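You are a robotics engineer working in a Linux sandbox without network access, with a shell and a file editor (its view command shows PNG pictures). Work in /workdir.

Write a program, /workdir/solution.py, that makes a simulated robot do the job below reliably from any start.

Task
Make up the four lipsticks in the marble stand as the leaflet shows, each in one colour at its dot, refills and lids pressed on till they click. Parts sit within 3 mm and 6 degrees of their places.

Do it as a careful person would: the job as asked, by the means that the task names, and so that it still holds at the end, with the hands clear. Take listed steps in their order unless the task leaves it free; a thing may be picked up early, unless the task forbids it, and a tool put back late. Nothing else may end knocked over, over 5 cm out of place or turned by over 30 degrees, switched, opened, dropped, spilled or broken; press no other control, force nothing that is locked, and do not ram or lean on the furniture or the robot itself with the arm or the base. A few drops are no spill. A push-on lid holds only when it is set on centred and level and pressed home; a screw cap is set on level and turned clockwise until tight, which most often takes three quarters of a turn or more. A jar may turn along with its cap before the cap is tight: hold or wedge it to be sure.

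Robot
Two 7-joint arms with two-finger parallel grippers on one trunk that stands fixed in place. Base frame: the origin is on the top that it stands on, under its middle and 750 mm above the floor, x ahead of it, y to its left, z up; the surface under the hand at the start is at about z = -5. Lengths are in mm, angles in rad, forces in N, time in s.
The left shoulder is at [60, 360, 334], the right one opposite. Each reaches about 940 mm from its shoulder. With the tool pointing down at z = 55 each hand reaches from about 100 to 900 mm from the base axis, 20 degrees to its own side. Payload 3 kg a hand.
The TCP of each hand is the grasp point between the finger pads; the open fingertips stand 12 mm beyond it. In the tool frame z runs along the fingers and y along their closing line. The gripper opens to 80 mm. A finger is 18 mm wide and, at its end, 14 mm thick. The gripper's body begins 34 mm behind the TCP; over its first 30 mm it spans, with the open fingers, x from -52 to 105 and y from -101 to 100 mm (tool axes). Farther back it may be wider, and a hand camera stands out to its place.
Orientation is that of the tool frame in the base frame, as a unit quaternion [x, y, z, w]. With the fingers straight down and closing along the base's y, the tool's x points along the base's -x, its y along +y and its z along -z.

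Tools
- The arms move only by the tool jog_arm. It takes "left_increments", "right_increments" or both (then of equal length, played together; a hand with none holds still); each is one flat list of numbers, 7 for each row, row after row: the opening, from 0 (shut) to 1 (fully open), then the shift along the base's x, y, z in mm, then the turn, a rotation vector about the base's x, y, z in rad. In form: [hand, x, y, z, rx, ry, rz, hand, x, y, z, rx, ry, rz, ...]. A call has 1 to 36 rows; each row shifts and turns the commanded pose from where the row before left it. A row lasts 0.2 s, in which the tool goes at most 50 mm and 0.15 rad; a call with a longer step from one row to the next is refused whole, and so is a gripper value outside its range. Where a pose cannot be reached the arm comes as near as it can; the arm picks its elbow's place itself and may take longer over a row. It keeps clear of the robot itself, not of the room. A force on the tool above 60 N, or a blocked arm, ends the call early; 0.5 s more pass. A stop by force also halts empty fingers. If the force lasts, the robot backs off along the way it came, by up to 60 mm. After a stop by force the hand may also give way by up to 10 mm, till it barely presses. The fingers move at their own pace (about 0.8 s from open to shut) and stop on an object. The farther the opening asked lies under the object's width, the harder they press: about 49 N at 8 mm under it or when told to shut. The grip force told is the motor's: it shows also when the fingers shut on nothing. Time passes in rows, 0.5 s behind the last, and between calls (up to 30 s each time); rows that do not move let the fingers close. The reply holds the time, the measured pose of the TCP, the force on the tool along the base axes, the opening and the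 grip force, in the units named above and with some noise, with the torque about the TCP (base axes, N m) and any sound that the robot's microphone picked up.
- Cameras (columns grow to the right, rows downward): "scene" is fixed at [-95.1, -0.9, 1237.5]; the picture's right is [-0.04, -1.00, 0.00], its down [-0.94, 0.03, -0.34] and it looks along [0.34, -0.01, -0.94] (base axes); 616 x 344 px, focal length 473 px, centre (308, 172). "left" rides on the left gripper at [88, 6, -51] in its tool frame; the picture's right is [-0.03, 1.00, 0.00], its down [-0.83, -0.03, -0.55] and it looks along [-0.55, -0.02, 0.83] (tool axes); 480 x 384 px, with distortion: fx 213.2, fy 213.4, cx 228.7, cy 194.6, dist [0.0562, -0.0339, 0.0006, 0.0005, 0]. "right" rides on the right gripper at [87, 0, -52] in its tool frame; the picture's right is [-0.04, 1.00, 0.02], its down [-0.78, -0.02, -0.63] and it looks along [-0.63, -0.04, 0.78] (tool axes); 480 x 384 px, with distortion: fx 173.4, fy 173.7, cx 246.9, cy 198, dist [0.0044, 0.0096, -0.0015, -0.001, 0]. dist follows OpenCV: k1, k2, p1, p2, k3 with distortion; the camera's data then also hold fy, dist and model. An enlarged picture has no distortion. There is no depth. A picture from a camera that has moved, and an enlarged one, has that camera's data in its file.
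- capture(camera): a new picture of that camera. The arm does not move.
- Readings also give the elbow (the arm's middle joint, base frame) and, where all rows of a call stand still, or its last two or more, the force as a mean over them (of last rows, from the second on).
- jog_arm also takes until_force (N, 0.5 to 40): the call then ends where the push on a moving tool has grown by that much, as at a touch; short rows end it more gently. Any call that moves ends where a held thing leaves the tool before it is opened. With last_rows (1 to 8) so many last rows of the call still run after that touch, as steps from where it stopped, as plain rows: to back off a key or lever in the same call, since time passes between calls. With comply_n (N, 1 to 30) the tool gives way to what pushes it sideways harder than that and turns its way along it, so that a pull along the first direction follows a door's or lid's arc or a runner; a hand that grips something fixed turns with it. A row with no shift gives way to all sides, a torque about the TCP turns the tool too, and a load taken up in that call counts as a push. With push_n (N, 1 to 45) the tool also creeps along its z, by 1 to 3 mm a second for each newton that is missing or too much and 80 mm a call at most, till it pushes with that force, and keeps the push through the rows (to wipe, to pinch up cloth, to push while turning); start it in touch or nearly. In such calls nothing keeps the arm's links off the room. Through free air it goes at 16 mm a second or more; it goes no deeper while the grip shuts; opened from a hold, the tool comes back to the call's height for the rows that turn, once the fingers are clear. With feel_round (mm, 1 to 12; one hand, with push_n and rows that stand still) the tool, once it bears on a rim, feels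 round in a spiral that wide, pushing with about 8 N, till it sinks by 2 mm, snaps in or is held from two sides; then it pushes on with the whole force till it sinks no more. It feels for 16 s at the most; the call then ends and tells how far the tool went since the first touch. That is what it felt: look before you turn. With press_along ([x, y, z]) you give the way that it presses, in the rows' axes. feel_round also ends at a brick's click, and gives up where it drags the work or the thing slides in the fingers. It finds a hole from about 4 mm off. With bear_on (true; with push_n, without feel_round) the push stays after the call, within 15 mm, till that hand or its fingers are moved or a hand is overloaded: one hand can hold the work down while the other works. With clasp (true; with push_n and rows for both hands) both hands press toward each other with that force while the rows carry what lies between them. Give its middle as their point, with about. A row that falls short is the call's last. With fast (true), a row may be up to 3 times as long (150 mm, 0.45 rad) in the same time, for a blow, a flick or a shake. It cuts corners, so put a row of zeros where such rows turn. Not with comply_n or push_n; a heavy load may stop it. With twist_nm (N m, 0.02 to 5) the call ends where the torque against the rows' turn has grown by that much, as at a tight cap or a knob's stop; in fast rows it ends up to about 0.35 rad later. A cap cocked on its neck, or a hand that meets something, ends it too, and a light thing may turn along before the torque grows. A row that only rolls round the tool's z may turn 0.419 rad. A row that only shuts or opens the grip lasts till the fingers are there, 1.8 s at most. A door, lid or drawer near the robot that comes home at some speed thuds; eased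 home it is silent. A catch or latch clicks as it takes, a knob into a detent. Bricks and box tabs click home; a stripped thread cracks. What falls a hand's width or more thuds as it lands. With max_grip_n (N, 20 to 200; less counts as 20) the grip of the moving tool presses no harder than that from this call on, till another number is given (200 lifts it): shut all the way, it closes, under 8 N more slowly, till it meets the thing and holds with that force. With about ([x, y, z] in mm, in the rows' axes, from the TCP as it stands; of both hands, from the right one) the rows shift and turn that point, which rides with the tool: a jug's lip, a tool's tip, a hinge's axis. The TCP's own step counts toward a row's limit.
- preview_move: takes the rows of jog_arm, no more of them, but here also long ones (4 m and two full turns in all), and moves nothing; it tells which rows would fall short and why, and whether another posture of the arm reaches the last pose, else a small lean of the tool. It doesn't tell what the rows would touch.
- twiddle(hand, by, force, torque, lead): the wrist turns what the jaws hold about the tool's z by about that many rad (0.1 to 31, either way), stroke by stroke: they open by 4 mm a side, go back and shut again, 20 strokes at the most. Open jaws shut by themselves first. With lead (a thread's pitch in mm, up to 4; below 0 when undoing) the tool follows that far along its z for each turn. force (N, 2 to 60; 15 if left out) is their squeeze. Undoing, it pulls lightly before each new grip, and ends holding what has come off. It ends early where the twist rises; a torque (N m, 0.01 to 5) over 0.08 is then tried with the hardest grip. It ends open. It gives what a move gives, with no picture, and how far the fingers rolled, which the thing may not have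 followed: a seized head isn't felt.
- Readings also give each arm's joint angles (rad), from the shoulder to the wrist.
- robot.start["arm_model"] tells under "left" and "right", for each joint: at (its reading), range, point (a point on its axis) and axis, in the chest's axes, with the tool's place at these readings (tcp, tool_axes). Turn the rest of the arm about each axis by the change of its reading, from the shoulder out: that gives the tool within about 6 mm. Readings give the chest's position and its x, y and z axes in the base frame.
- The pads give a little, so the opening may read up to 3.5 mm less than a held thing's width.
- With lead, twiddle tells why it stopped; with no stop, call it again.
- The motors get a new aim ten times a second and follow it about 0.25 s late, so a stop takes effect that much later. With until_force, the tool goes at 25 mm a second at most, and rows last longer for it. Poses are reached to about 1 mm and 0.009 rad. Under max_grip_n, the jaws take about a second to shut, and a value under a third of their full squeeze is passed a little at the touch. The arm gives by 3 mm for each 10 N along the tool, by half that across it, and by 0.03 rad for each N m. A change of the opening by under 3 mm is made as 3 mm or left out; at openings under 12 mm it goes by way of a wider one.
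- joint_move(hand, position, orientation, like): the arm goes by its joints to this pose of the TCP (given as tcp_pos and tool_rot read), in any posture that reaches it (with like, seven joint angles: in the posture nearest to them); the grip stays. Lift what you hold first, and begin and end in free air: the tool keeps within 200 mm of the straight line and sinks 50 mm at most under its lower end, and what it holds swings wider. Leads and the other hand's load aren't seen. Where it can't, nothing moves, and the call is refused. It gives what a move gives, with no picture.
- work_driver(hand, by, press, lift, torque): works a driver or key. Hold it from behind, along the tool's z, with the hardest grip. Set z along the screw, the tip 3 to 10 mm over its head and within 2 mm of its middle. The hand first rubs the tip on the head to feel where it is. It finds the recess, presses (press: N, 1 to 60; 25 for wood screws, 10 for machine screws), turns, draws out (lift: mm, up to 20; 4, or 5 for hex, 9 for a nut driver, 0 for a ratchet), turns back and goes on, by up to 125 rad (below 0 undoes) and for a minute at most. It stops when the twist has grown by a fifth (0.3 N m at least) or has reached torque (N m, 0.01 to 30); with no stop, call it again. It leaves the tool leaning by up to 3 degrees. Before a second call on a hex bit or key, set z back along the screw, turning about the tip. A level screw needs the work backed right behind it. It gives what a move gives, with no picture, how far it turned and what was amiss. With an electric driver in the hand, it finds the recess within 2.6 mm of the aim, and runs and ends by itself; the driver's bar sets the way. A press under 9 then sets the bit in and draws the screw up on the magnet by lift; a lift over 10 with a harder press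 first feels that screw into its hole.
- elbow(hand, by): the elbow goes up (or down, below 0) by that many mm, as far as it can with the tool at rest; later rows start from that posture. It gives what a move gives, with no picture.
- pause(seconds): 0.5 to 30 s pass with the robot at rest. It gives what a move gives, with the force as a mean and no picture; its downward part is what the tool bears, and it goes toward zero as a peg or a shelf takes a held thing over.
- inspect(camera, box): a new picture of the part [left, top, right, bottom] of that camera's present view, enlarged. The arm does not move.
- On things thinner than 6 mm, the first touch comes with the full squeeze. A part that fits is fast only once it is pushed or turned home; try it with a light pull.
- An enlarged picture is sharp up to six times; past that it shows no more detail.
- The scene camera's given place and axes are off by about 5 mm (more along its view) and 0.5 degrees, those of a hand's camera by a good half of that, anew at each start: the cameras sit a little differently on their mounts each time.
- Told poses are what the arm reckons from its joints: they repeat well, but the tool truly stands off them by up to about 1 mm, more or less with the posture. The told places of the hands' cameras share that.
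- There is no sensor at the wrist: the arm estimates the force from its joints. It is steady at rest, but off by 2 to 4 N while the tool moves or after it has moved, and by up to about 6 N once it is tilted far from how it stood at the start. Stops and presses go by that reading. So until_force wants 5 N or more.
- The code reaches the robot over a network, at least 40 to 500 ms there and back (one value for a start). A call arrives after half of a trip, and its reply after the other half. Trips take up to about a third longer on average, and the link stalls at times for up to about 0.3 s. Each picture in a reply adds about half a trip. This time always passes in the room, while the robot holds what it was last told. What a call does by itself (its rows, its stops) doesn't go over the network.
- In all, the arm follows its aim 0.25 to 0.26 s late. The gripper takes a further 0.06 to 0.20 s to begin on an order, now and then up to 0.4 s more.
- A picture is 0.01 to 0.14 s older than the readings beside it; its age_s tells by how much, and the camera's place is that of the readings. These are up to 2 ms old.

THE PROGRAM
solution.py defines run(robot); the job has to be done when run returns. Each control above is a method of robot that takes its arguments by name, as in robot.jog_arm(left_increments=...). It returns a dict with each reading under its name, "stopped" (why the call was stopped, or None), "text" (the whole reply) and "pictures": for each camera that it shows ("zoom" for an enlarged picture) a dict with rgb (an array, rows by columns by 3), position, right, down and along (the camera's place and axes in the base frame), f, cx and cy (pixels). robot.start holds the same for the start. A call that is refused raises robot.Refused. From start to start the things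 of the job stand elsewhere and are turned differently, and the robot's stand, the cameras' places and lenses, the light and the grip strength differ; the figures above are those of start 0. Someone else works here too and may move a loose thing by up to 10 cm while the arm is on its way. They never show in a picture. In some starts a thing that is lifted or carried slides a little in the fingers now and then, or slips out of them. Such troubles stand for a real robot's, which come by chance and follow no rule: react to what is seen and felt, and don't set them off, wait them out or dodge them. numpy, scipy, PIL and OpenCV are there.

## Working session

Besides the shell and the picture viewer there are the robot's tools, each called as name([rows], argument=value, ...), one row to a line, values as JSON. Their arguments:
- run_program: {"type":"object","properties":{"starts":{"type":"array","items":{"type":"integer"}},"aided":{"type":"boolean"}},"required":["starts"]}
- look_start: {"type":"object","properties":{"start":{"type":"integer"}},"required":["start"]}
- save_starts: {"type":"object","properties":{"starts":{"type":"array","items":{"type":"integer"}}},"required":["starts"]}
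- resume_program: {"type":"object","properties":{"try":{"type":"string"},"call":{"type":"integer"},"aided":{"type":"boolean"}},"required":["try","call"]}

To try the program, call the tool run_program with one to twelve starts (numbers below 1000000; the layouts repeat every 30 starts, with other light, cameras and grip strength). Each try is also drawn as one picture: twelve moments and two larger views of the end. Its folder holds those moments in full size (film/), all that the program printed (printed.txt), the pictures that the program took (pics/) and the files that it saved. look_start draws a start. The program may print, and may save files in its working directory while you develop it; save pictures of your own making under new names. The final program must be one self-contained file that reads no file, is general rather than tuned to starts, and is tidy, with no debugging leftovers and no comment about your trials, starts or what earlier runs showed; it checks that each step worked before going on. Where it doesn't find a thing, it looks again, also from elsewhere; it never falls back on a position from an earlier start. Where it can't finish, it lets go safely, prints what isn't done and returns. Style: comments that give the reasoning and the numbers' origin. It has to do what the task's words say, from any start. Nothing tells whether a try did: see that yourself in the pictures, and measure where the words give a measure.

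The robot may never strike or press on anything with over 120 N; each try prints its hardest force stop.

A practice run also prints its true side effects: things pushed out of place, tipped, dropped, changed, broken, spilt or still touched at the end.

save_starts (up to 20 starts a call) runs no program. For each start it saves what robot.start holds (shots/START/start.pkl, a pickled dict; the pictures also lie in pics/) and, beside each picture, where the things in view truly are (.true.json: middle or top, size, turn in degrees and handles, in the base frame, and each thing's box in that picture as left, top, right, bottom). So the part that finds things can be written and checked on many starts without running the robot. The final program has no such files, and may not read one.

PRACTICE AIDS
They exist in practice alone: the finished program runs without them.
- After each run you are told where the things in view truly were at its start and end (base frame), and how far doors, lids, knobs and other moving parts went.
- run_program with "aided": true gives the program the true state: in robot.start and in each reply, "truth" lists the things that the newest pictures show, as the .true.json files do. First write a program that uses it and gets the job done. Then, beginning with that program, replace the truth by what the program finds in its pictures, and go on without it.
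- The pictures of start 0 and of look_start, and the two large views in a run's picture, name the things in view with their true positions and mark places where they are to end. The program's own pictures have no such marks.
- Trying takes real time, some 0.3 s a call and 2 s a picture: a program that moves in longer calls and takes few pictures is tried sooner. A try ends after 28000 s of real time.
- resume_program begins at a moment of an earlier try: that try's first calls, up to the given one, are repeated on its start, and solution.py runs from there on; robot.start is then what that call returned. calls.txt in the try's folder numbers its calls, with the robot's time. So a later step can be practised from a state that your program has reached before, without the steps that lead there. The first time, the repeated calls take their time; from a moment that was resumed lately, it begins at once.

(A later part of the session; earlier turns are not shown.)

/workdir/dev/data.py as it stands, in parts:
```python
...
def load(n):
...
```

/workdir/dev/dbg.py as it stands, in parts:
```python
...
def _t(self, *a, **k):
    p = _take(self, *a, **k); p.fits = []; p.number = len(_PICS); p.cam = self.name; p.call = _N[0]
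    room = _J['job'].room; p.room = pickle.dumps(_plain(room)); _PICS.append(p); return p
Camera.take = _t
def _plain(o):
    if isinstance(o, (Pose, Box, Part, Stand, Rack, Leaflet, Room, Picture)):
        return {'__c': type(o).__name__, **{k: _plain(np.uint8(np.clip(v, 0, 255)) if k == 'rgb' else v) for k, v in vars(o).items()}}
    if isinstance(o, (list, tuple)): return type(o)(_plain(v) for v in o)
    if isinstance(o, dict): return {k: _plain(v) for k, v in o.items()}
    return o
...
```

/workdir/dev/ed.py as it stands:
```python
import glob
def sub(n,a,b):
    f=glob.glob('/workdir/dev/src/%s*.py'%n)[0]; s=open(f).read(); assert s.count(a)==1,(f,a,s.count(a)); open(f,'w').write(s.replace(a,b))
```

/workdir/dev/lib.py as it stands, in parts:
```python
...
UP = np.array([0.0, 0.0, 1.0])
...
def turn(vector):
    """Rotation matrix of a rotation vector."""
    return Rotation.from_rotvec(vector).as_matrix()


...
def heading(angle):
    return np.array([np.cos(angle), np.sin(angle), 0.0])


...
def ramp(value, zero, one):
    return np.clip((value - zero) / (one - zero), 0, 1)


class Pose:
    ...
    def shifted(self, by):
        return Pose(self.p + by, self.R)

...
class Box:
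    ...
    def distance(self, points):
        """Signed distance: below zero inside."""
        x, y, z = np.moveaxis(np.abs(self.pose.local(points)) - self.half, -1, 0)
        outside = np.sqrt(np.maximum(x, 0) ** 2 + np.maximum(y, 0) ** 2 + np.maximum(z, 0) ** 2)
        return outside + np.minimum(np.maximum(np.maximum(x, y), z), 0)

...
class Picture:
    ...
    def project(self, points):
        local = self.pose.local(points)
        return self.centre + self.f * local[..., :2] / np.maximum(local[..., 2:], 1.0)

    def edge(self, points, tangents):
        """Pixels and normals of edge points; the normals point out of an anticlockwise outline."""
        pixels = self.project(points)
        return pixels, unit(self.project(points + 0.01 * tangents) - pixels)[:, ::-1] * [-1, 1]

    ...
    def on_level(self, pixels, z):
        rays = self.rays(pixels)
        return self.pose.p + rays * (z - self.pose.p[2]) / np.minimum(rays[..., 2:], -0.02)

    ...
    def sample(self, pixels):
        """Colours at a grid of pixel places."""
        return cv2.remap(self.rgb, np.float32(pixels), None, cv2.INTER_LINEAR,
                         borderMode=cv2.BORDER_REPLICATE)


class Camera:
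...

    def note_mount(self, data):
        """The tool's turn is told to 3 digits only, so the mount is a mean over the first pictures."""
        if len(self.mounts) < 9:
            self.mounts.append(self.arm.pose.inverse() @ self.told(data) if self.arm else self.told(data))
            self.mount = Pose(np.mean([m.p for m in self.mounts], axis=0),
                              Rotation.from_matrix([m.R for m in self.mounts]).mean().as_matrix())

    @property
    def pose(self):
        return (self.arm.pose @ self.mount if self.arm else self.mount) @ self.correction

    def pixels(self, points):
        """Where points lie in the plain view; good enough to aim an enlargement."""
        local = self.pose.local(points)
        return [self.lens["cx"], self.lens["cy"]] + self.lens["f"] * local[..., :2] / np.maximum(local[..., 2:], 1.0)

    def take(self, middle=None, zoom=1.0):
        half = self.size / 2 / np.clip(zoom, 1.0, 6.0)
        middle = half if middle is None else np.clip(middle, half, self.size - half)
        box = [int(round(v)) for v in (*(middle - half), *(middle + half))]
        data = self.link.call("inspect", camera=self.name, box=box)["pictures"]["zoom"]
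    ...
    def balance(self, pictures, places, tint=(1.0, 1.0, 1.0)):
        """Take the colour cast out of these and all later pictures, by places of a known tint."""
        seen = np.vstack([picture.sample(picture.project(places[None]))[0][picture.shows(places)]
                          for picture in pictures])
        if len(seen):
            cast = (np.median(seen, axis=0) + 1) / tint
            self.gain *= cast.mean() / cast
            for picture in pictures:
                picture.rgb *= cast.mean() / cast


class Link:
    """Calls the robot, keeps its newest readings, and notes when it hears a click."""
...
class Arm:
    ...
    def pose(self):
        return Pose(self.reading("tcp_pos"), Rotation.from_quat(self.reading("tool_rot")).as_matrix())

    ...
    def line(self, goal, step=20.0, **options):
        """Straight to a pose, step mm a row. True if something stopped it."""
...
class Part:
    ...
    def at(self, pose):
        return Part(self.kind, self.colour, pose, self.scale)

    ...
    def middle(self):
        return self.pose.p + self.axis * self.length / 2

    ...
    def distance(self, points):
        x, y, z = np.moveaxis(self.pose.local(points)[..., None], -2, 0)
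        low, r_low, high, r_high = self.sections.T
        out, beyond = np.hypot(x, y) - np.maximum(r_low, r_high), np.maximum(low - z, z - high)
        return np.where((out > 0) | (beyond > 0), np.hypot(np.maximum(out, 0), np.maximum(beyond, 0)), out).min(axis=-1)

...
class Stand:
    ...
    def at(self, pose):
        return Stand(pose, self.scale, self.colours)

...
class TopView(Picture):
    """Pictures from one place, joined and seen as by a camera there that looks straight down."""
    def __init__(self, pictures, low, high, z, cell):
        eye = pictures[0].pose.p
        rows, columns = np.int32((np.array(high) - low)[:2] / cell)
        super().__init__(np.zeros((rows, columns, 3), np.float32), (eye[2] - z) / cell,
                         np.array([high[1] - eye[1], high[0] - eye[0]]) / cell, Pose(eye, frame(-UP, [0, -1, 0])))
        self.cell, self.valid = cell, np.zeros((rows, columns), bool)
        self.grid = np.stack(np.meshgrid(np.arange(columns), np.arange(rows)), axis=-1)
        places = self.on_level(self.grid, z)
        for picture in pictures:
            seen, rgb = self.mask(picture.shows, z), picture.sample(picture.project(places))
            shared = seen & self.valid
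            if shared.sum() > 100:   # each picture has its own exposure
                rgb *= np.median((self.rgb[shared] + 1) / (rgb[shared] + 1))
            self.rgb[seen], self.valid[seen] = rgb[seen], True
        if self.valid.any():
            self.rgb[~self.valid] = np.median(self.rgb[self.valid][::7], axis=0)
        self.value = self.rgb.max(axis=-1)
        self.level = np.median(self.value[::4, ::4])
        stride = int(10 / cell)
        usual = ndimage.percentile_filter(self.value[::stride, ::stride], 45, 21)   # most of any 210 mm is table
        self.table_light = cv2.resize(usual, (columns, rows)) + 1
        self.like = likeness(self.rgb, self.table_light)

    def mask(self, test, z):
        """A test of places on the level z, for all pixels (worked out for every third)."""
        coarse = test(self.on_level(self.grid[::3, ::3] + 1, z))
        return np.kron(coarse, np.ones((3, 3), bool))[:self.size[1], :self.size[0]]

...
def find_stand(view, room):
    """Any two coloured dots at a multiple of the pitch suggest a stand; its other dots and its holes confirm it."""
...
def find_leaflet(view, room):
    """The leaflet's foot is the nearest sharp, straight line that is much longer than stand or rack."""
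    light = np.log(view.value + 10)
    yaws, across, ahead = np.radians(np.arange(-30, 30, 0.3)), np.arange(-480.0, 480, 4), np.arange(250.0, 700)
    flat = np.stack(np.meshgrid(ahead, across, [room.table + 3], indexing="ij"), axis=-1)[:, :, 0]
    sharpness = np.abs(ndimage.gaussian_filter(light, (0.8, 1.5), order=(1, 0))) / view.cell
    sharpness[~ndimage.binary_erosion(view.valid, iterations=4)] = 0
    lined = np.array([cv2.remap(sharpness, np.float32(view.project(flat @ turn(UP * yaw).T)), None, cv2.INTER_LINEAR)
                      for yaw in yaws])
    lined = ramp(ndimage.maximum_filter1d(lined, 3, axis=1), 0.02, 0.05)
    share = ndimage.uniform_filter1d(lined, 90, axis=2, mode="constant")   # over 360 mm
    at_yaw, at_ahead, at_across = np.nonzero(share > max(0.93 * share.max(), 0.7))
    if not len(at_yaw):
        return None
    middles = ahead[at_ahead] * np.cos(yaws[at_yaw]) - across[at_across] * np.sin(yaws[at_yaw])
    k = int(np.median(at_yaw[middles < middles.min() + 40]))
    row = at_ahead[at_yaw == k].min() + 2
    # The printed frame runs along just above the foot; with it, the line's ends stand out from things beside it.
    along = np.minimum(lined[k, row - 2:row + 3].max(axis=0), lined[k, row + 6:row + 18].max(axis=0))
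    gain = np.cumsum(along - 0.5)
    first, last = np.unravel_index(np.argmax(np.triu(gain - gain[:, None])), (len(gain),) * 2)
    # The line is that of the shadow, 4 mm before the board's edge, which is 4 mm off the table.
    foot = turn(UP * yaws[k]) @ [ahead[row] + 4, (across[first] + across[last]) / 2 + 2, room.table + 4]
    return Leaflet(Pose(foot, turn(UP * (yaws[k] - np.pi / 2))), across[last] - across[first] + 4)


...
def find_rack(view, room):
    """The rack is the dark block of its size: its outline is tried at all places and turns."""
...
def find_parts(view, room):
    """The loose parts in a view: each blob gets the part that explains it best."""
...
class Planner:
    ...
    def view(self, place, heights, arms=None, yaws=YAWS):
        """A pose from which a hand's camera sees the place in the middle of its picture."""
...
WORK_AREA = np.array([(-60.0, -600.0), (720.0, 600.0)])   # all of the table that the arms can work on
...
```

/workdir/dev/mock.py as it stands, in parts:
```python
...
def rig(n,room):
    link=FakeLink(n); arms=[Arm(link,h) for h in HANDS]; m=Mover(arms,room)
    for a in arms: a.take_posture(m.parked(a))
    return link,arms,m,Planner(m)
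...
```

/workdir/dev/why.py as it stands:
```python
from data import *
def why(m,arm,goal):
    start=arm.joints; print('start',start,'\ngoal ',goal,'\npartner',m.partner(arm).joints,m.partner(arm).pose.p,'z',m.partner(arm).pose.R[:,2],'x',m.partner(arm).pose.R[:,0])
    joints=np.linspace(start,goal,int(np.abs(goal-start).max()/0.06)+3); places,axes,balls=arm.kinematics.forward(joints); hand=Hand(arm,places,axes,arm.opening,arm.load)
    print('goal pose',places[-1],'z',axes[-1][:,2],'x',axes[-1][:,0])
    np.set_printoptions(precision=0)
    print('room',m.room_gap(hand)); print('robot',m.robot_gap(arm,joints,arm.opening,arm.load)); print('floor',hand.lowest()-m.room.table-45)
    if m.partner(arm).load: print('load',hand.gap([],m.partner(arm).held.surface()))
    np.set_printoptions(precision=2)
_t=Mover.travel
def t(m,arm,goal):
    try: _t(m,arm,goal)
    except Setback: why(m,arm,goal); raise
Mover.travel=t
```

View /workdir/dev/a.png

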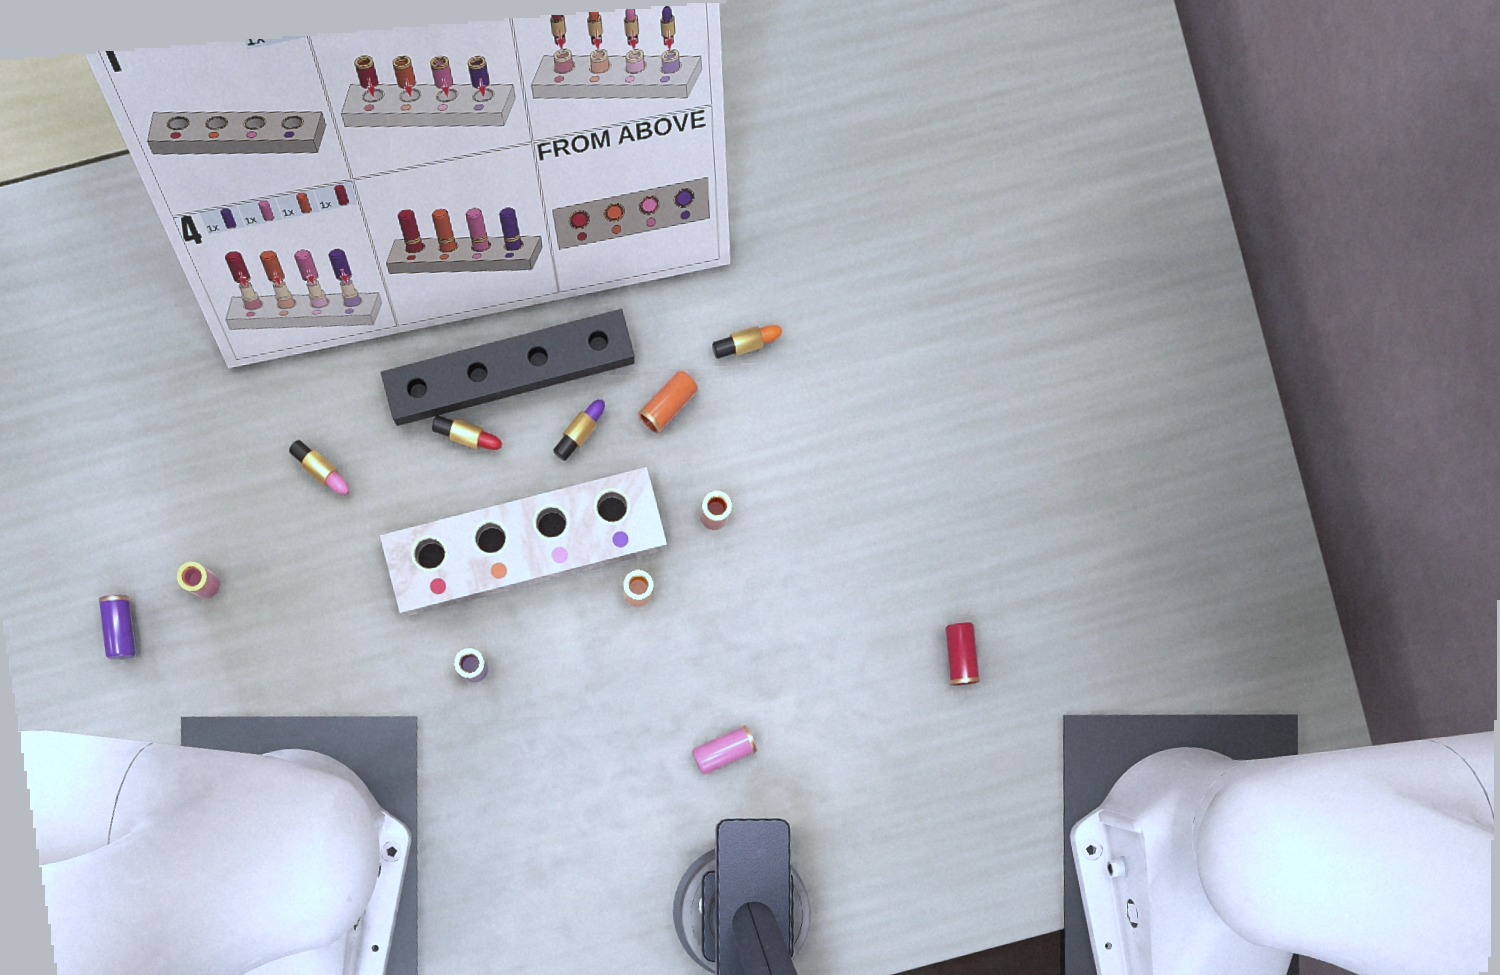

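```bash
cd /workdir/dev; grep -n "\.grid" src/*.py; grep -n "def ramp" -A4 src/10_geometry.py; cp lib.py lib_old.py; python3 - <<'EOF'
from ed import sub
sub('30','''    def edge(self, points, tangents):''','''    @property
    def matrix(self):
        """From directions in the room to homogeneous pixels."""
        return np.array([[self.f, 0, self.centre[0]], [0, self.f, self.centre[1]], UP]) @ self.pose.R.T

    def edge(self, points, tangents):''')
sub('60','''        self.grid = np.stack(np.meshgrid(np.arange(columns), np.arange(rows)), axis=-1)
        places = self.on_level(self.grid, z)
        for picture in pictures:
            seen, rgb = self.mask(picture.shows, z), picture.sample(picture.project(places))
''','''        for picture in pictures:
            seen = self.mask(picture.shows, z)
            rgb = cv2.warpPerspective(picture.rgb, self.matrix @ np.linalg.inv(picture.matrix), (columns, rows),
                                      borderMode=cv2.BORDER_REPLICATE)
''')
sub('60','''        coarse = test(self.on_level(self.grid[::3, ::3] + 1, z))
''','''        grid = np.stack(np.meshgrid(*(np.arange(1, size + 1, 3) for size in self.size)), axis=-1)
        coarse = test(self.on_level(grid, z))
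''')
sub('60','''    lined = np.array([cv2.remap(sharpness, np.float32(view.project(flat @ turn(UP * yaw).T)), None, cv2.INTER_LINEAR)
                      for yaw in yaws])
    lined = ramp(ndimage.maximum_filter1d(lined, 3, axis=1), 0.02, 0.05)
    share = ndimage.uniform_filter1d(lined, 90, axis=2, mode="constant")   # over 360 mm
''','''
    def lines(yaw):
        turned = cv2.remap(sharpness, np.float32(view.project(flat @ turn(UP * yaw).T)), None, cv2.INTER_LINEAR)
        return ramp(ndimage.maximum_filter1d(turned, 3, axis=0), 0.02, 0.05)

    # How much of each stretch of 360 mm is line.
    share = np.array([np.float16(ndimage.uniform_filter1d(lines(yaw), 90, mode="constant")) for yaw in yaws])
''')
sub('60','''    row = at_ahead[at_yaw == k].min() + 2
''','''    lined, row = lines(yaws[k]), at_ahead[at_yaw == k].min() + 2
''')
sub('60','lined[k, row - 2:row + 3].max(axis=0), lined[k, row + 6:row + 18]','lined[row - 2:row + 3].max(axis=0), lined[row + 6:row + 18]')
s=open('dbg.py').read()
s=s.replace("p.room = pickle.dumps(_plain(room)); _PICS.append(p); return p","p.room = pickle.dumps(_plain(room))\n    q = __import__('copy').copy(p); q.rgb = np.uint8(np.clip(p.rgb, 0, 255)); _PICS.append(q); return p")
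open('dbg.py','w').write(s)
EOF
./build.sh dev/dbg.py; head -8 show.py; python3 - <<'EOF'
import resource,pickle,tracemalloc,time
m=lambda s:print(s,resource.getrusage(0).ru_maxrss//1024,'MB; peak traced',tracemalloc.get_traced_memory()[1]>>20, 'now',tracemalloc.get_traced_memory()[0]>>20, round(time.process_time(),1)) or tracemalloc.reset_peak()
from show import *
tracemalloc.start(); m('import')
P=pickle.load(open('sel134.pkl','rb')); r=P[9].room; m('load')
v=TopView(P[:9],*WORK_AREA,5,0.8); m('top'); print(v.like.dtype)
find_stand(v,r); m('stand'); l=find_leaflet(v,r); m('leaflet'); find_rack(v,r); m('rack'); find_parts(v,r); m('parts')
import lib_old
w=lib_old.TopView(P[:9],*WORK_AREA,5,0.8); print(np.abs(w.rgb-v.rgb).max(), (w.valid!=v.valid).sum(), l.pose.p,l.width, lib_old.find_leaflet(w,r).pose.p)
c=r.stand.middle[:2]
a,b=[T(P[9:10],c-315,c+315,5,0.8) for T in (TopView,lib_old.TopView)]; print(np.abs(a.rgb-b.rgb).max(), (a.valid!=b.valid).sum())
EOF
cat mock.py | head -40
```

```text
src/60_finding.py:15:        self.grid = np.stack(np.meshgrid(np.arange(columns), np.arange(rows)), axis=-1)
src/60_finding.py:16:        places = self.on_level(self.grid, z)
src/60_finding.py:34:        coarse = test(self.on_level(self.grid[::3, ::3] + 1, z))
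56:def ramp(value, zero, one):
57-    return np.clip((value - zero) / (one - zero), 0, 1)
58-
59-
60-class Pose:
from data import *
import lib
def revive(o):
    if isinstance(o,dict) and '__c' in o:
        x=object.__new__(getattr(lib,o['__c'])); x.__dict__.update({k:np.float32(v) if k=='rgb' else revive(v) for k,v in o.items() if k!='__c'}); return x
    if isinstance(o,(list,tuple)): return type(o)(revive(v) for v in o)
    if isinstance(o,dict): return {k:revive(v) for k,v in o.items()}
    return o
import 91 MB; peak traced 0 now 0 0.5
load 115 MB; peak traced 24 now 24 0.5
top 327 MB; peak traced 223 now 92 1.2
float32
stand 327 MB; peak traced 105 now 92 2.0
leaflet 327 MB; peak traced 188 now 92 3.2
rack 327 MB; peak traced 176 now 92 4.8
parts 327 MB; peak traced 164 now 92 11.9
2.7396698 0 [470.58 217.96  -1.  ] 404.0 [470.58 217.96  -1.  ]
0.96875 0
from why import *
class FakeLink:
    def __init__(s,n): s.start=pickle.load(open(f'/workdir/shots/{n%30}/start.pkl','rb')); s.readings=dict(s.start); s.sounds=[]; s.n=0
    def call(s,c,**k):
        if c=='capture': return s.start
        if c=='joint_move':
            h=k['hand']; s.n+=1; s.readings.update({h+'_tcp_pos':k['position'],h+'_tool_rot':k['orientation'],h+'_joint angles':k['like']})
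        return dict(stopped=None,text='')
def rig(n,room):
    link=FakeLink(n); arms=[Arm(link,h) for h in HANDS]; m=Mover(arms,room)
    for a in arms: a.take_posture(m.parked(a))
    return link,arms,m,Planner(m)
def put(arm,pose):
    Q=arm.kinematics.postures(pose); arm.take_posture(Q[np.argmin(np.linalg.norm(Q-arm.joints,axis=1))])
if __name__=='__main__':
  import time
  V=os.environ.get('V')
  for n in [int(a) for a in sys.argv[1:]] or STARTS:
    room=pickle.load(open('rooms.pkl','rb'))[n]; room.leaflet=room.leaflet.at(room.leaflet.pose)
    link,arms,m,pl=rig(n,room); job=object.__new__(Job); job.room=room; job.planner=pl; job.setbacks=collections.Counter(); out=[]; t0=time.time()
    for kind in KINDS:
        while (keys:=[k for k in room.loose if k[0]==kind]):
            key=job.next_part(keys); part=room.loose[key]; o=pl.grasp(part)
            if not o:
                g=pl.nudge(part); out.append(f'NOGRASP {part} nudge {g and g.poses[-1].p-g.poses[1].p}')
                if g and len(out)<18: room.loose[key]=part.at(part.pose.shifted(g.poses[-1].p-g.poses[1].p))
                else: del room.loose[key]
                continue
            a=o.arm; link.readings[a.hand+'_opening']=o.opening; m.go(o); del room.loose[key]
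            a.load=as_load(part,o.poses[1]); a.load_width=link.readings[a.hand+'_opening']=o.grip.span; put(a,o.poses[-1]); s=f'{kind[0]}{key[1]}{a.hand[0].upper()}{o.cost:.1f}'+('E' if o.grip.squeeze<200 else '')
            if not held_by_top(a.load):
                h=pl.handover(a)
                if not h:
                    f=pl.free_place(a); m.go(f); room.loose[key]=a.load.at(f.poses[1]@a.load.pose); a.load=None; out.append(s+'>down'); 
                    if len(out)>20: break
                    continue
                b=m.partner(a); link.readings[b.hand+'_opening']=36; m.travel(a,h[0]); m.travel(b,h[1]); put(b,backed(b.pose,-HOVER)); b.load=a.held.at(b.pose.inverse()@a.held.pose); a.load=None; s+='h%d'%a.pose.p[2]; put(a,backed(a.pose,40)); a=b
            i=pl.insertion(a,a.load); m.go(i); a.load=None; room.seated.add(key); put(a,i.poses[2].shifted(60*UP)); out.append(s+'/%.1f'%i.cost); V and print(out[-1],link.n,'%.0fs'%(time.time()-t0),flush=True)
        room.seated|={(kind,c) for c in range(4)}
    print(n,*out,'moves',link.n,'%.0fs'%(time.time()-t0))
```

```bash
cd /workdir/dev; python3 - <<'EOF'
from mock import *
rooms=pickle.load(open('rooms.pkl','rb'))
looks = [((230, 190), (0, -0.4, 0.4)), ((115, 160), (1.3, 1.0, 1.6)), ((115, 160), (-1.3, -1.0, -1.6))]
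rng=np.random.default_rng(0); res={}
for n in (rooms if isinstance(rooms,dict) else range(30)):
    room=rooms[n]; room.leaflet=room.leaflet.at(room.leaflet.pose); link,arms,m,pl=rig(n,room); s0=room.stand
    for t in range(12):
        room.stand=s0.at(s0.pose.shifted(heading(rng.uniform(0,7))*(20 if t<4 else 100)))
        if room.leaflet.box.distance(room.stand.middle)<110: continue
        for arm in arms:
            d=(room.stand.middle-arm.kinematics.shoulder)[:2]; facing=np.arctan2(d[1],d[0])
            for R in (0,340,380,420):
                place=room.stand.middle+max(R-np.linalg.norm(d),0)*heading(facing)
                k=[i for i,(h,tu) in enumerate(looks) if pl.view(place,h,[arm],facing+np.array(tu)) is None]
                if k: res.setdefault((R,t<4),[]).append((n,arm.hand[0],int(np.linalg.norm(d)),k))
for k,v in sorted(res.items()): print(k,len(v),v[:14])
EOF
```

```text
(0, False) 7 [(3, 'l', 290, [0, 1, 2]), (3, 'l', 309, [0]), (9, 'l', 302, [0]), (9, 'l', 301, [0]), (22, 'r', 319, [0]), (22, 'r', 296, [0]), (25, 'l', 319, [0])]
```

```bash
cd /workdir; for s in 131 149; do echo --- $s; n=$(grep -n "did not get hold" runs/055_start$s/log.txt | head -1 | cut -d: -f1); sed -n "$((n-14)),$((n+20))p" runs/055_start$s/log.txt | grep -v ' joi ' | sed 's/  */ /g' | cut -c1-125; done
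```

```text
--- 131
 #134 205s jog r [312.2 107.9 95.5] F [ 1.5 0.8 -0.5] o 27.0 
 look_closely right ('refill', 1)
 fit pic41 Rack sup 0.98 d [-0.6 0. 0. ] rot [0. 0. 0.]
 note_parts 
 orange refill [414 -42 4] [0.2 1. 0. ]
 fit pic41 orange refill sup 0.96 d [ 0. 0.1 -0. ] rot [ 0.2 -0. 0. ]
 plan grasp orange refill -> right cost 1.0 w 12.5 o 26.5 z [ 0. 0. -1.] x [-0.2 -1. -0. ] 0.1s
 #137 211s jog r [408.9 -65.6 50.6] F [-0.4 0.6 2.6] o 27.0 
 #138 213s jog r [409.1 -64.9 9. ] F [ 1.4 -0.4 1.6] o 27.0 
 #139 215s jog r [409. -65.2 8.5] F [1.3 0.2 1.4] o 0.0 
 #140 216s jog r [409. -65.2 8.5] F [1.3 0.2 1.4] o 0.0 
 #141 217s jog r [408.8 -65.4 8.2] F [1.3 0.1 1.4] o 27.0 
 #142 218s jog r [408.6 -66. 68.9] F [-0.5 1.4 -0.1] o 27.0 
RECOVER the right hand did not get hold of the orange refill
 #143 220s jog r [408.9 -66. 115.2] F [-1.5 -0.3 -1.3] o 27.0 
 plan grasp red refill -> right cost 0.2 w 16.9 o 30.9 z [ 0. 0. -1.] x [-0.7 0.7 0. ] 0.4s
 plan grasp orange refill -> left cost 3.0 w 12.5 o 26.5 z [ 0. 0.2 -1. ] x [0.2 1. 0.2] 0.2s
 plan grasp pink refill -> right cost 0.2 w 12.5 o 26.5 z [ 0. 0. -1.] x [-1. 0.3 0. ] 0.1s
 plan grasp purple refill -> left cost 0.3 w 16.9 o 30.9 z [ 0. 0. -1.] x [-0.7 0.7 0. ] 0.2s
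PICK ('refill', 1)
 plan grasp orange refill -> left cost 3.0 w 12.5 o 26.5 z [ 0. 0.2 -1. ] x [0.2 1. 0.2] 0.3s
 #144 222s jog l [399.8 323.8 619.8] F [-1.2 -0.1 0.6] o 26.2 
 look_closely left ('refill', 1)
 fit pic42 Rack sup 1.00 d [-0.3 0.2 0. ] rot [ 0. 0. -0.1]
 note_parts 
 
 fit pic42 orange refill sup 0.00 d [0. 0. 0.] rot [0. 0. 0.]
 look_round [414.1 -42.3 3.7]
 plan view [414.1 -42.3 -4.7] (210, 280) [1.6 2.9 4.5 3.7] -> left cost 0.1 w 0.0 o 26.2 z [-0. -0. -1.] x [ 1. -0.3 0. ] 0.0
--- 149
 plan grasp pink refill -> right cost 3.3 w 14.2 o 28.2 z [-0. -0.1 -1. ] x [ 0.9 -0.3 -0. ] 0.2s
 #132 220s jog r [340.4 116.1 96.5] F [ 1.5 0.1 -0.7] o 28.4 
 look_closely right ('refill', 2)
 note_parts 
 pink refill [357 214 0] [-0.9 0.4 0. ]
 fit pic41 pink refill sup 0.97 d [-0.2 0.1 0. ] rot [0.1 0.3 0. ]
 plan grasp pink refill -> right cost 2.3 w 14.2 o 28.2 z [-0. -0.1 -1. ] x [ 0.9 -0.4 -0. ] 0.1s
 #135 227s jog r [382.6 211.2 49.3] F [ 0.8 -0.7 -0.9] o 28.4 
 #136 230s jog r [381.1 205.6 7. ] F [ 0.5 -0.4 -0.2] o 28.4 
 #137 232s jog r [381.1 205.6 7.1] F [ 0.6 -0.4 -0.2] o 0.0 
 #138 233s jog r [381. 205.6 7.1] F [ 0.6 -0.5 -0.3] o 0.0 
 #139 234s jog r [381.1 205.6 7.1] F [ 0.5 -0.5 -0.3] o 28.1 
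 #140 236s jog r [384.4 212.4 67.5] F [ 0. -0.5 -1.4] o 28.1 
RECOVER the right hand did not get hold of the pink refill
 #141 238s jog r [383.9 212.5 110.9] F [-0.1 0.3 -1.3] o 28.1 
 plan grasp red refill -> right cost 0.3 w 19.0 o 33.0 z [ 0. 0. -1.] x [-0.7 -0.7 0. ] 0.4s
 plan grasp orange refill -> right cost 0.3 w 19.0 o 33.0 z [ 0. 0. -1.] x [0.7 0.7 0. ] 0.2s
 plan grasp pink refill -> right cost 5.8 w 14.2 o 28.2 z [-0. -0.1 -1. ] x [ 0.9 -0.4 -0. ] 0.6s
 plan grasp purple refill -> left cost 0.3 w 19.0 o 33.0 z [ 0. 0. -1.] x [-0.7 0.7 0. ] 0.3s
PICK ('refill', 2)
 plan grasp pink refill -> right cost 5.8 w 14.2 o 28.2 z [-0. -0.1 -1. ] x [ 0.9 -0.4 -0. ] 0.6s
 look_closely right ('refill', 2)
 note_parts 
 
 fit pic42 pink refill sup 0.00 d [0. 0. 0.] rot [0. 0. 0.]
 look_round [357.2 214. 0.1]
 plan view [357.2 214. -9.5] (210, 280) [1.6 2.9 4.5 3.7] -> right cost 0.1 w 0.0 o 28.1 z [-0. -0. -1.] x [-0. -1. 0.] 0.0s
 note_parts 
 red lid [463 291 3] [-0.9 -0.5 0. ]; pink refill [391 151 0] [-0.9 0.4 0. ]
RECOVER the pink refill is not where it was
 plan grasp red refill -> right cost 0.2 w 19.0 o 33.0 z [ 0. 0. -1.] x [-0.9 0.5 0. ] 0.3s
 plan grasp orange refill -> right cost 0.2 w 19.0 o 33.0 z [ 0. 0. -1.] x [0.7 0.7 0. ] 0.3s
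```

```bash
cd /workdir/dev && cat src/80_eyes.py
```

```text
# ------------------------------------------------------------------- looking

WORK_AREA = np.array([(-60.0, -600.0), (720.0, 600.0)])   # all of the table that the arms can work on
TABLE_TINT = (0.97, 1.0, 1.04)                            # the grey table, next to the marble's white
TIP_REACH = FINGERTIP + 0.4                               # the TCP over a surface when a touch stops it


def spread(low, high, z, step):
    return np.array(list(itertools.product(np.arange(low[0], high[0], step), np.arange(low[1], high[1], step), [z])))


def marble(stand):
    return stand.pose.world(spread((-100, -28), (100, 28), 0, 4) * stand.scale)


class Eyes:
    """Keeps the room's model true to what the cameras see."""

    def __init__(self, link, planner):
        self.planner, self.mover, self.room = planner, planner.mover, planner.room
        self.scene = Camera(link, "scene")

    def overview(self, camera):
        return camera.tiles(spread(*WORK_AREA, self.room.table, 40), 0.85)

    def top_view(self, pictures, middle=None, radius=0.0):
        if middle is None:
            return TopView(pictures, *WORK_AREA, self.room.table + 10, 0.8)
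        cell = 0.6 if radius < 150 else 0.8
        return TopView(pictures, middle[:2] - radius, middle[:2] + radius, self.room.table + 10, cell)

    def go_and_see(self, place, heights, arms=None, yaws=YAWS):
        """Bring a hand's camera over a place. Returns that arm, or None if none gets there."""
        option = self.planner.view(place, heights, arms, yaws)
        if option:
            self.mover.go(option)
        return option and option.arm

    def some_yaws(self):
        """Sides picked by chance, so that a second look does not meet the same glare."""
        return self.mover.chance.choice(YAWS, 4, replace=False)

    def note_blocks(self, view):
        room = self.room
        room.stand = room.stand or find_stand(view, room)
        room.leaflet = room.leaflet or find_leaflet(view, room)
        if room.stand and room.leaflet:
            room.rack = find_rack(view, room) or room.rack

    def levelled(self, stand, picture):
        """The stand may have been moved, but not up or down: a picture need only tell its direction."""
        middle = picture.on_level(picture.project(stand.middle), self.room.stand.middle[2])
        return stand.at(Pose(middle, frame(UP, stand.pose.R[:, 0])))

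    def note_parts(self, view, familiar=()):
        """Parts that are wholly in the view replace what was known of them and of their places.

        In a hand's shadow the hues drift, so a part found in the place of a familiar one keeps that one's colour.
        """
        room, noted = self.room, []
        for part in find_parts(view, room) + find_in_seats(view, room, self.missing()):
            for old in familiar:
                if old.kind == part.kind and old.distance(part.middle) < 0:
                    part.colour = old.colour
            columns, rows = np.int32(np.clip(view.project(part.surface()), 0, view.size - 1)).T
            if np.mean(view.valid[rows, columns] & view.shows(part.surface())) > 0.9 and part.key not in room.seated:
                room.loose = {other.key: other for other in room.loose.values() if part.distance(other.middle) > 4}
                room.loose[part.key] = part
                noted.append(part.key)
        return noted

    def get_to_know(self):
        """Find everything, and measure the cameras, the set's scale and the table's height."""
        room, middle = self.room, spread((150, -300), (450, 300), self.room.table, 10)
        room.stand = room.leaflet = room.rack = None
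        self.mover.park(*self.mover.arms)
        tiles = self.overview(self.scene)
        self.scene.balance(tiles, middle, TABLE_TINT)
        view = self.top_view(tiles)
        self.note_blocks(view)
        for arm in self.mover.arms:
            if len(room.blocks()) < 3 and self.go_and_see(np.array([400.0, 0, 0]), [400], [arm], [0]):
                pictures = self.overview(arm.camera)
                arm.camera.balance(pictures, middle, TABLE_TINT)
                self.note_blocks(self.top_view(pictures))
        if not (room.stand and room.leaflet):
            raise Setback("the stand or the leaflet is not to be seen")
        self.note_parts(view)
        self.calibrate_hands()
        self.calibrate_scene(find_stand(view, room))
        view = self.top_view(self.overview(self.scene))
        room.leaflet, room.loose = find_leaflet(view, room) or room.leaflet, {}
        self.note_blocks(view)
        self.note_parts(view)

    def calibrate_scene(self, before):
        """Its mark is the stand as the hands saw it, provided that nobody has moved it since the look before."""
        room = self.room
        for attempt in range(3):
            arm = attempt and self.go_and_see(room.stand.middle, (190, 230))
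            if arm:
                room.stand = self.levelled(*self.sight_stand(arm))
            self.mover.park(*self.mover.arms)
            picture = self.scene.look_at(ball(room.stand.middle, 160))
            seen = find_stand(self.top_view([picture], room.stand.middle, 200), room)
            if seen and before and self.levelled(seen, picture).pose.near(self.levelled(before, picture).pose, 4, 0.03):
                self.scene.balance([picture], marble(seen))
                self.scene.correction @= scene_correction(picture.pose, seen, room.stand)
                return
            before = seen

    def calibrate_hands(self):
        """Each hand looks at the stand from high up, then from lower down and turned either way."""
        room, views = self.room, []
        looks = [((230, 190), (0, -0.4, 0.4)), ((115, 160), (1.3, 1.0, 1.6)), ((115, 160), (-1.3, -1.0, -1.6))]
        for arm in self.mover.arms:
            facing = np.arctan2(*(room.stand.middle - arm.kinematics.shoulder)[1::-1])
            for heights, turns in looks:
                if self.go_and_see(room.stand.middle, heights, [arm], facing + np.array(turns)):
                    seen, picture = self.sight_stand(arm)
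                    views.append((arm.hand, picture, seen))
                    room.stand = seen
        corrections, stand, worst = calibrate(views, room.stand, self.touch_stand(self.mover.arms[-1]))
        if worst > 2.5 or len(views) < 5:
            raise Setback("the hands' views of the stand do not agree")
        room.stand, room.table = stand, stand.pose.p[2] - Stand.SIZE[2] * stand.scale
        for arm in self.mover.arms:
            arm.camera.correction @= corrections[arm.hand]

    def sight_stand(self, arm):
        for radius in (130, 300):
            middle = self.room.stand.middle
            picture = arm.camera.look_at(middle + (self.room.stand.box.edges() - middle) * radius / 115,
                                         middle + (radius - 80) * ROUND)
            if not self.room.seated:
                arm.camera.balance([picture], marble(self.room.stand))
            seen = find_stand(self.top_view([picture], middle, radius + 15), self.room)
            if seen:
                return fit(seen, picture, (5, 5, 5, 0.005, 0.005, 0.03), 2.0, self.room.seated_parts())[0], picture
        raise Lost("the stand is not where it was")

    def touch_stand(self, arm):
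        """The height of the stand's top, by a light touch of the shut fingers between its dots."""
        spot = self.room.stand.pose.world([0, -8, TIP_REACH])
        option = self.mover.choose([Option(arm, [downward(spot + lift * UP, yaw) for lift in (70, 8)], plays=(5.0,))
                                    for yaw in YAWS])
        if not option:
            raise Setback("there is no room to touch the stand")
        arm.set_opening(0)
        self.mover.go(option)
        arm.line(Pose(spot + 20 * UP, option.poses[0].R))
        left = arm.feel_to(Pose(spot - 18 * UP, option.poses[0].R), 2.0)
        top = arm.pose.p[2] - TIP_REACH
        arm.line(option.poses[0])
        arm.set_opening(FULL_OPENING / 2)
        if left < 1.5:
            raise Setback("the fingers did not meet the stand")
        return top

    def survey(self):
        """With the arms out of the way, all things anew from the scene camera."""
        self.mover.park(*self.mover.arms)
        view = self.top_view(self.overview(self.scene))
        seen = find_stand(view, self.room)
        # What the hands have measured is kept, unless it differs by more than this camera's error.
        if seen and not self.levelled(seen, view).pose.near(self.room.stand.pose, 5, 0.02):
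            self.room.stand = self.levelled(seen, view)
        self.note_blocks(view)
        self.note_parts(view)

    def missing(self):
        there = self.room.seated | set(self.room.loose) | {arm.load.key for arm in self.mover.arms if arm.load}
        return set(itertools.product(KINDS, range(4))) - there

    def look_round(self, place):
        place = np.array([*place[:2], self.room.table])
        with contextlib.suppress(Setback):   # a look that no arm gets to is left out
            arm = self.go_and_see(place, (210, 280), yaws=self.some_yaws()) or self.go_and_see(place, (210, 280))
            if arm:
                self.note_parts(self.top_view(arm.camera.tiles(place + 150 * ROUND, 1.0), place, 210))

    def search(self, wanted):
        """The hands look over the table, first under the scene camera, to which a case there is only a glare."""
        spots = [(170, 120), (170, -120), (400, 0), (400, 250), (400, -250), (260, 420), (260, -400),
                 (580, 400), (580, -330)]
        spots.sort(key=lambda spot: np.linalg.norm(spot - self.scene.pose.p[:2] - [150, 0]))
        for spot in spots + [(80, 150), (80, -150)]:   # beside the head, the arms have least room
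            if wanted & self.missing():
                self.look_round(spot)

    def look_closely(self, arm, key):
        """The part before the hand, to a fraction of a millimetre, and its neighbours."""
        room, expected = self.room, self.room.loose[key]
        picture = arm.camera.look_at(ball(expected.middle, 55))
        if room.rack and room.rack.box.distance(expected.middle) < 45:
            rack, support = fit(room.rack, picture, (2, 2, 0, 0, 0, 0.01), 4.0, room.parts() + [room.stand.box])
            room.rack = rack if support > 0.5 else room.rack
        if room.leaflet.box.distance(expected.middle) < 45:
            leaflet, support = fit(room.leaflet, picture, (0, 2, 0, 0, 0, 0.005), 4.0,
                                   room.parts() + room.blocks()[:-1], room.leaflet.pose.R)
            room.leaflet = leaflet if support > 0.6 else room.leaflet
        del room.loose[key]
        known = key in self.note_parts(self.top_view([picture], expected.middle, 110), [expected, *room.loose.values()])
        if known or all(other.distance(expected.middle) > 4 for other in room.loose.values()):
            part = room.loose.get(key, expected)
            slack = (3, 3, 1, 0.1, 0.1, 0.1) if part.leans else (3, 3, 0.4, 0.02, 0.02, 0.1)
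            part, support = fit(part, picture, slack, 2.0 if known else 5.0, room.blocks() + room.parts([key]))
            if support > (0.3 if known else 0.6):
                room.loose[key] = part
                return
        room.loose.pop(key, None)
        if room.rack and room.rack.box.distance(expected.pose.p) < 0:   # the rack may have been moved with it
            self.survey()
        self.look_round(expected.middle)
        raise Setback(f"the {expected} is not where it was")

    def see_load(self, holder, picture):
        """How the part really sits in the fingers; it may have slid or swung between the pads."""
        expected, axes = holder.held, holder.pose.R
        screens = [box.carried(holder.pose) for box in holder.blinds()]
        best, best_support = fit(expected, picture, (0.7, 0.7, 1.0, 0.01, 0.02, 0.01), 2.0, screens, axes)
        # One picture tells distance poorly, so a slide has to explain it clearly better than none.
        to_beat = best_support + 0.12
        slides = [Pose(slide, np.eye(3)) for slide in (np.zeros(3), *(7 * ROUND[::6, [0, 2, 1]]))]
        swings = [Pose(np.zeros(3), turn([0, way * angle, 0])) for angle in np.arange(0.2, 1.5, 0.2) for way in (-1, 1)]
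        for change in slides + swings:
            if best_support > 0.85:
                break
            part, support = fit(expected.at(holder.pose @ change @ holder.load.pose), picture,
                                (5, 1.5, 5, 0.02, 0.2, 0.02), 4.0, screens, axes)
            if support > max(best_support, to_beat):
                best, best_support = part, support
        if best_support < 0.45:
            raise Setback(f"the {expected} is not to be made out in the {holder.hand} hand")
        holder.load = best.at(holder.pose.inverse() @ best.pose)

    def see_stand(self, arm, picture):
        room = self.room
        screens = room.parts() + ([arm.held] if arm.load else [])
        stand, support = fit(room.stand, picture, (4, 4, 1, 0.002, 0.002, 0.03), 5.0, screens)
        # Glare can wash out the dots; then a part that sits in the stand may vouch for its place.
        if support < 0.5 and not any(self.see_seated(arm, picture, stand, key)[1] > 0.7 for key in room.seated):
            room.stand = self.levelled(*self.sight_stand(arm))
            raise Setback("the stand has been moved")
        room.stand = self.levelled(stand, picture)
        return stand

    def see_seated(self, arm, picture, stand, key, slack=(1, 1, 0, 0, 0, 0)):
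        """A part in its seat, and its support. A case has nearly a millimetre of play in its hole."""
        screens = [stand.box] + self.room.parts([key]) + ([arm.held] if arm.load else [])
        return fit(stand.seat(*key), picture, slack, 3.0, screens)

    def see_seat(self, arm):
        """Where the held part's foot has to go. Part and seat are in one picture, so the camera's errors cancel."""
        kind, colour = arm.load.key
        picture = arm.camera.look_at(ball(self.room.stand.seat("case", colour).middle, 48),
                                     ball(arm.held.middle, arm.load.length / 2 + 8))
        self.see_load(arm, picture)
        stand = self.see_stand(arm, picture)
        foot = stand.seat(kind, colour).pose.p
        if kind == "case":
            return foot
        expected = stand.seat(KINDS[KINDS.index(kind) - 1], colour)
        below, support = self.see_seated(arm, picture, stand, expected.key)
        if support < 0.3:
            self.check_home(arm, expected.key)
            raise Setback(f"the {expected} is hard to make out from this side")
        return foot + below.pose.p - expected.pose.p

    def has_risen(self, arm, key, rise):
        """Whether a part that was let go in its seat has come up with the hand."""
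        stand = self.room.stand
        picture = arm.camera.look_at(ball(stand.seat(*key).middle, 36))
        screens = [stand.box] + self.room.parts([key]) + [box.carried(arm.pose) for box in arm.blinds()]
        down, up = (fit(stand.seat(*key).at(stand.seat(*key).pose.shifted(lift * UP)), picture,
                        (3, 3, 0.5, 0.06, 0.06, 0), 5.0, screens)[1] for lift in (0, rise))
        return up > down

    def check_home(self, arm, key):
        """A part has to be seen in its seat, from here or else from one of three other sides."""
        room = self.room
        for look in range(4):
            seat = room.stand.seat(*key)
            with contextlib.suppress(Setback):
                if not look or self.go_and_see(seat.middle, (110, 150), [arm], self.some_yaws()):
                    case = room.stand.seat("case", seat.colour)
                    picture = arm.camera.look_at(ball(case.middle, 48), ball(seat.middle, 36))
                    stand = self.see_stand(arm, picture)
                    part, support = self.see_seated(arm, picture, stand, key, (1, 1, 5, 0.02, 0.02, 0))
                    if support > 0.4 and part.pose.near(stand.seat(*key).pose, 2.5, 0.08):   # inside 3 mm and 6 degrees
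                        return room.doubtful.discard(key)
        # A case can be taken up and put in again. What has clicked is one piece with its case, and is left alone.
        if seat.kind == "case":
            room.seated.remove(key)
        else:
            room.doubtful.add(key)
        raise Lost(f"the {seat} is not to be seen in its place")
```

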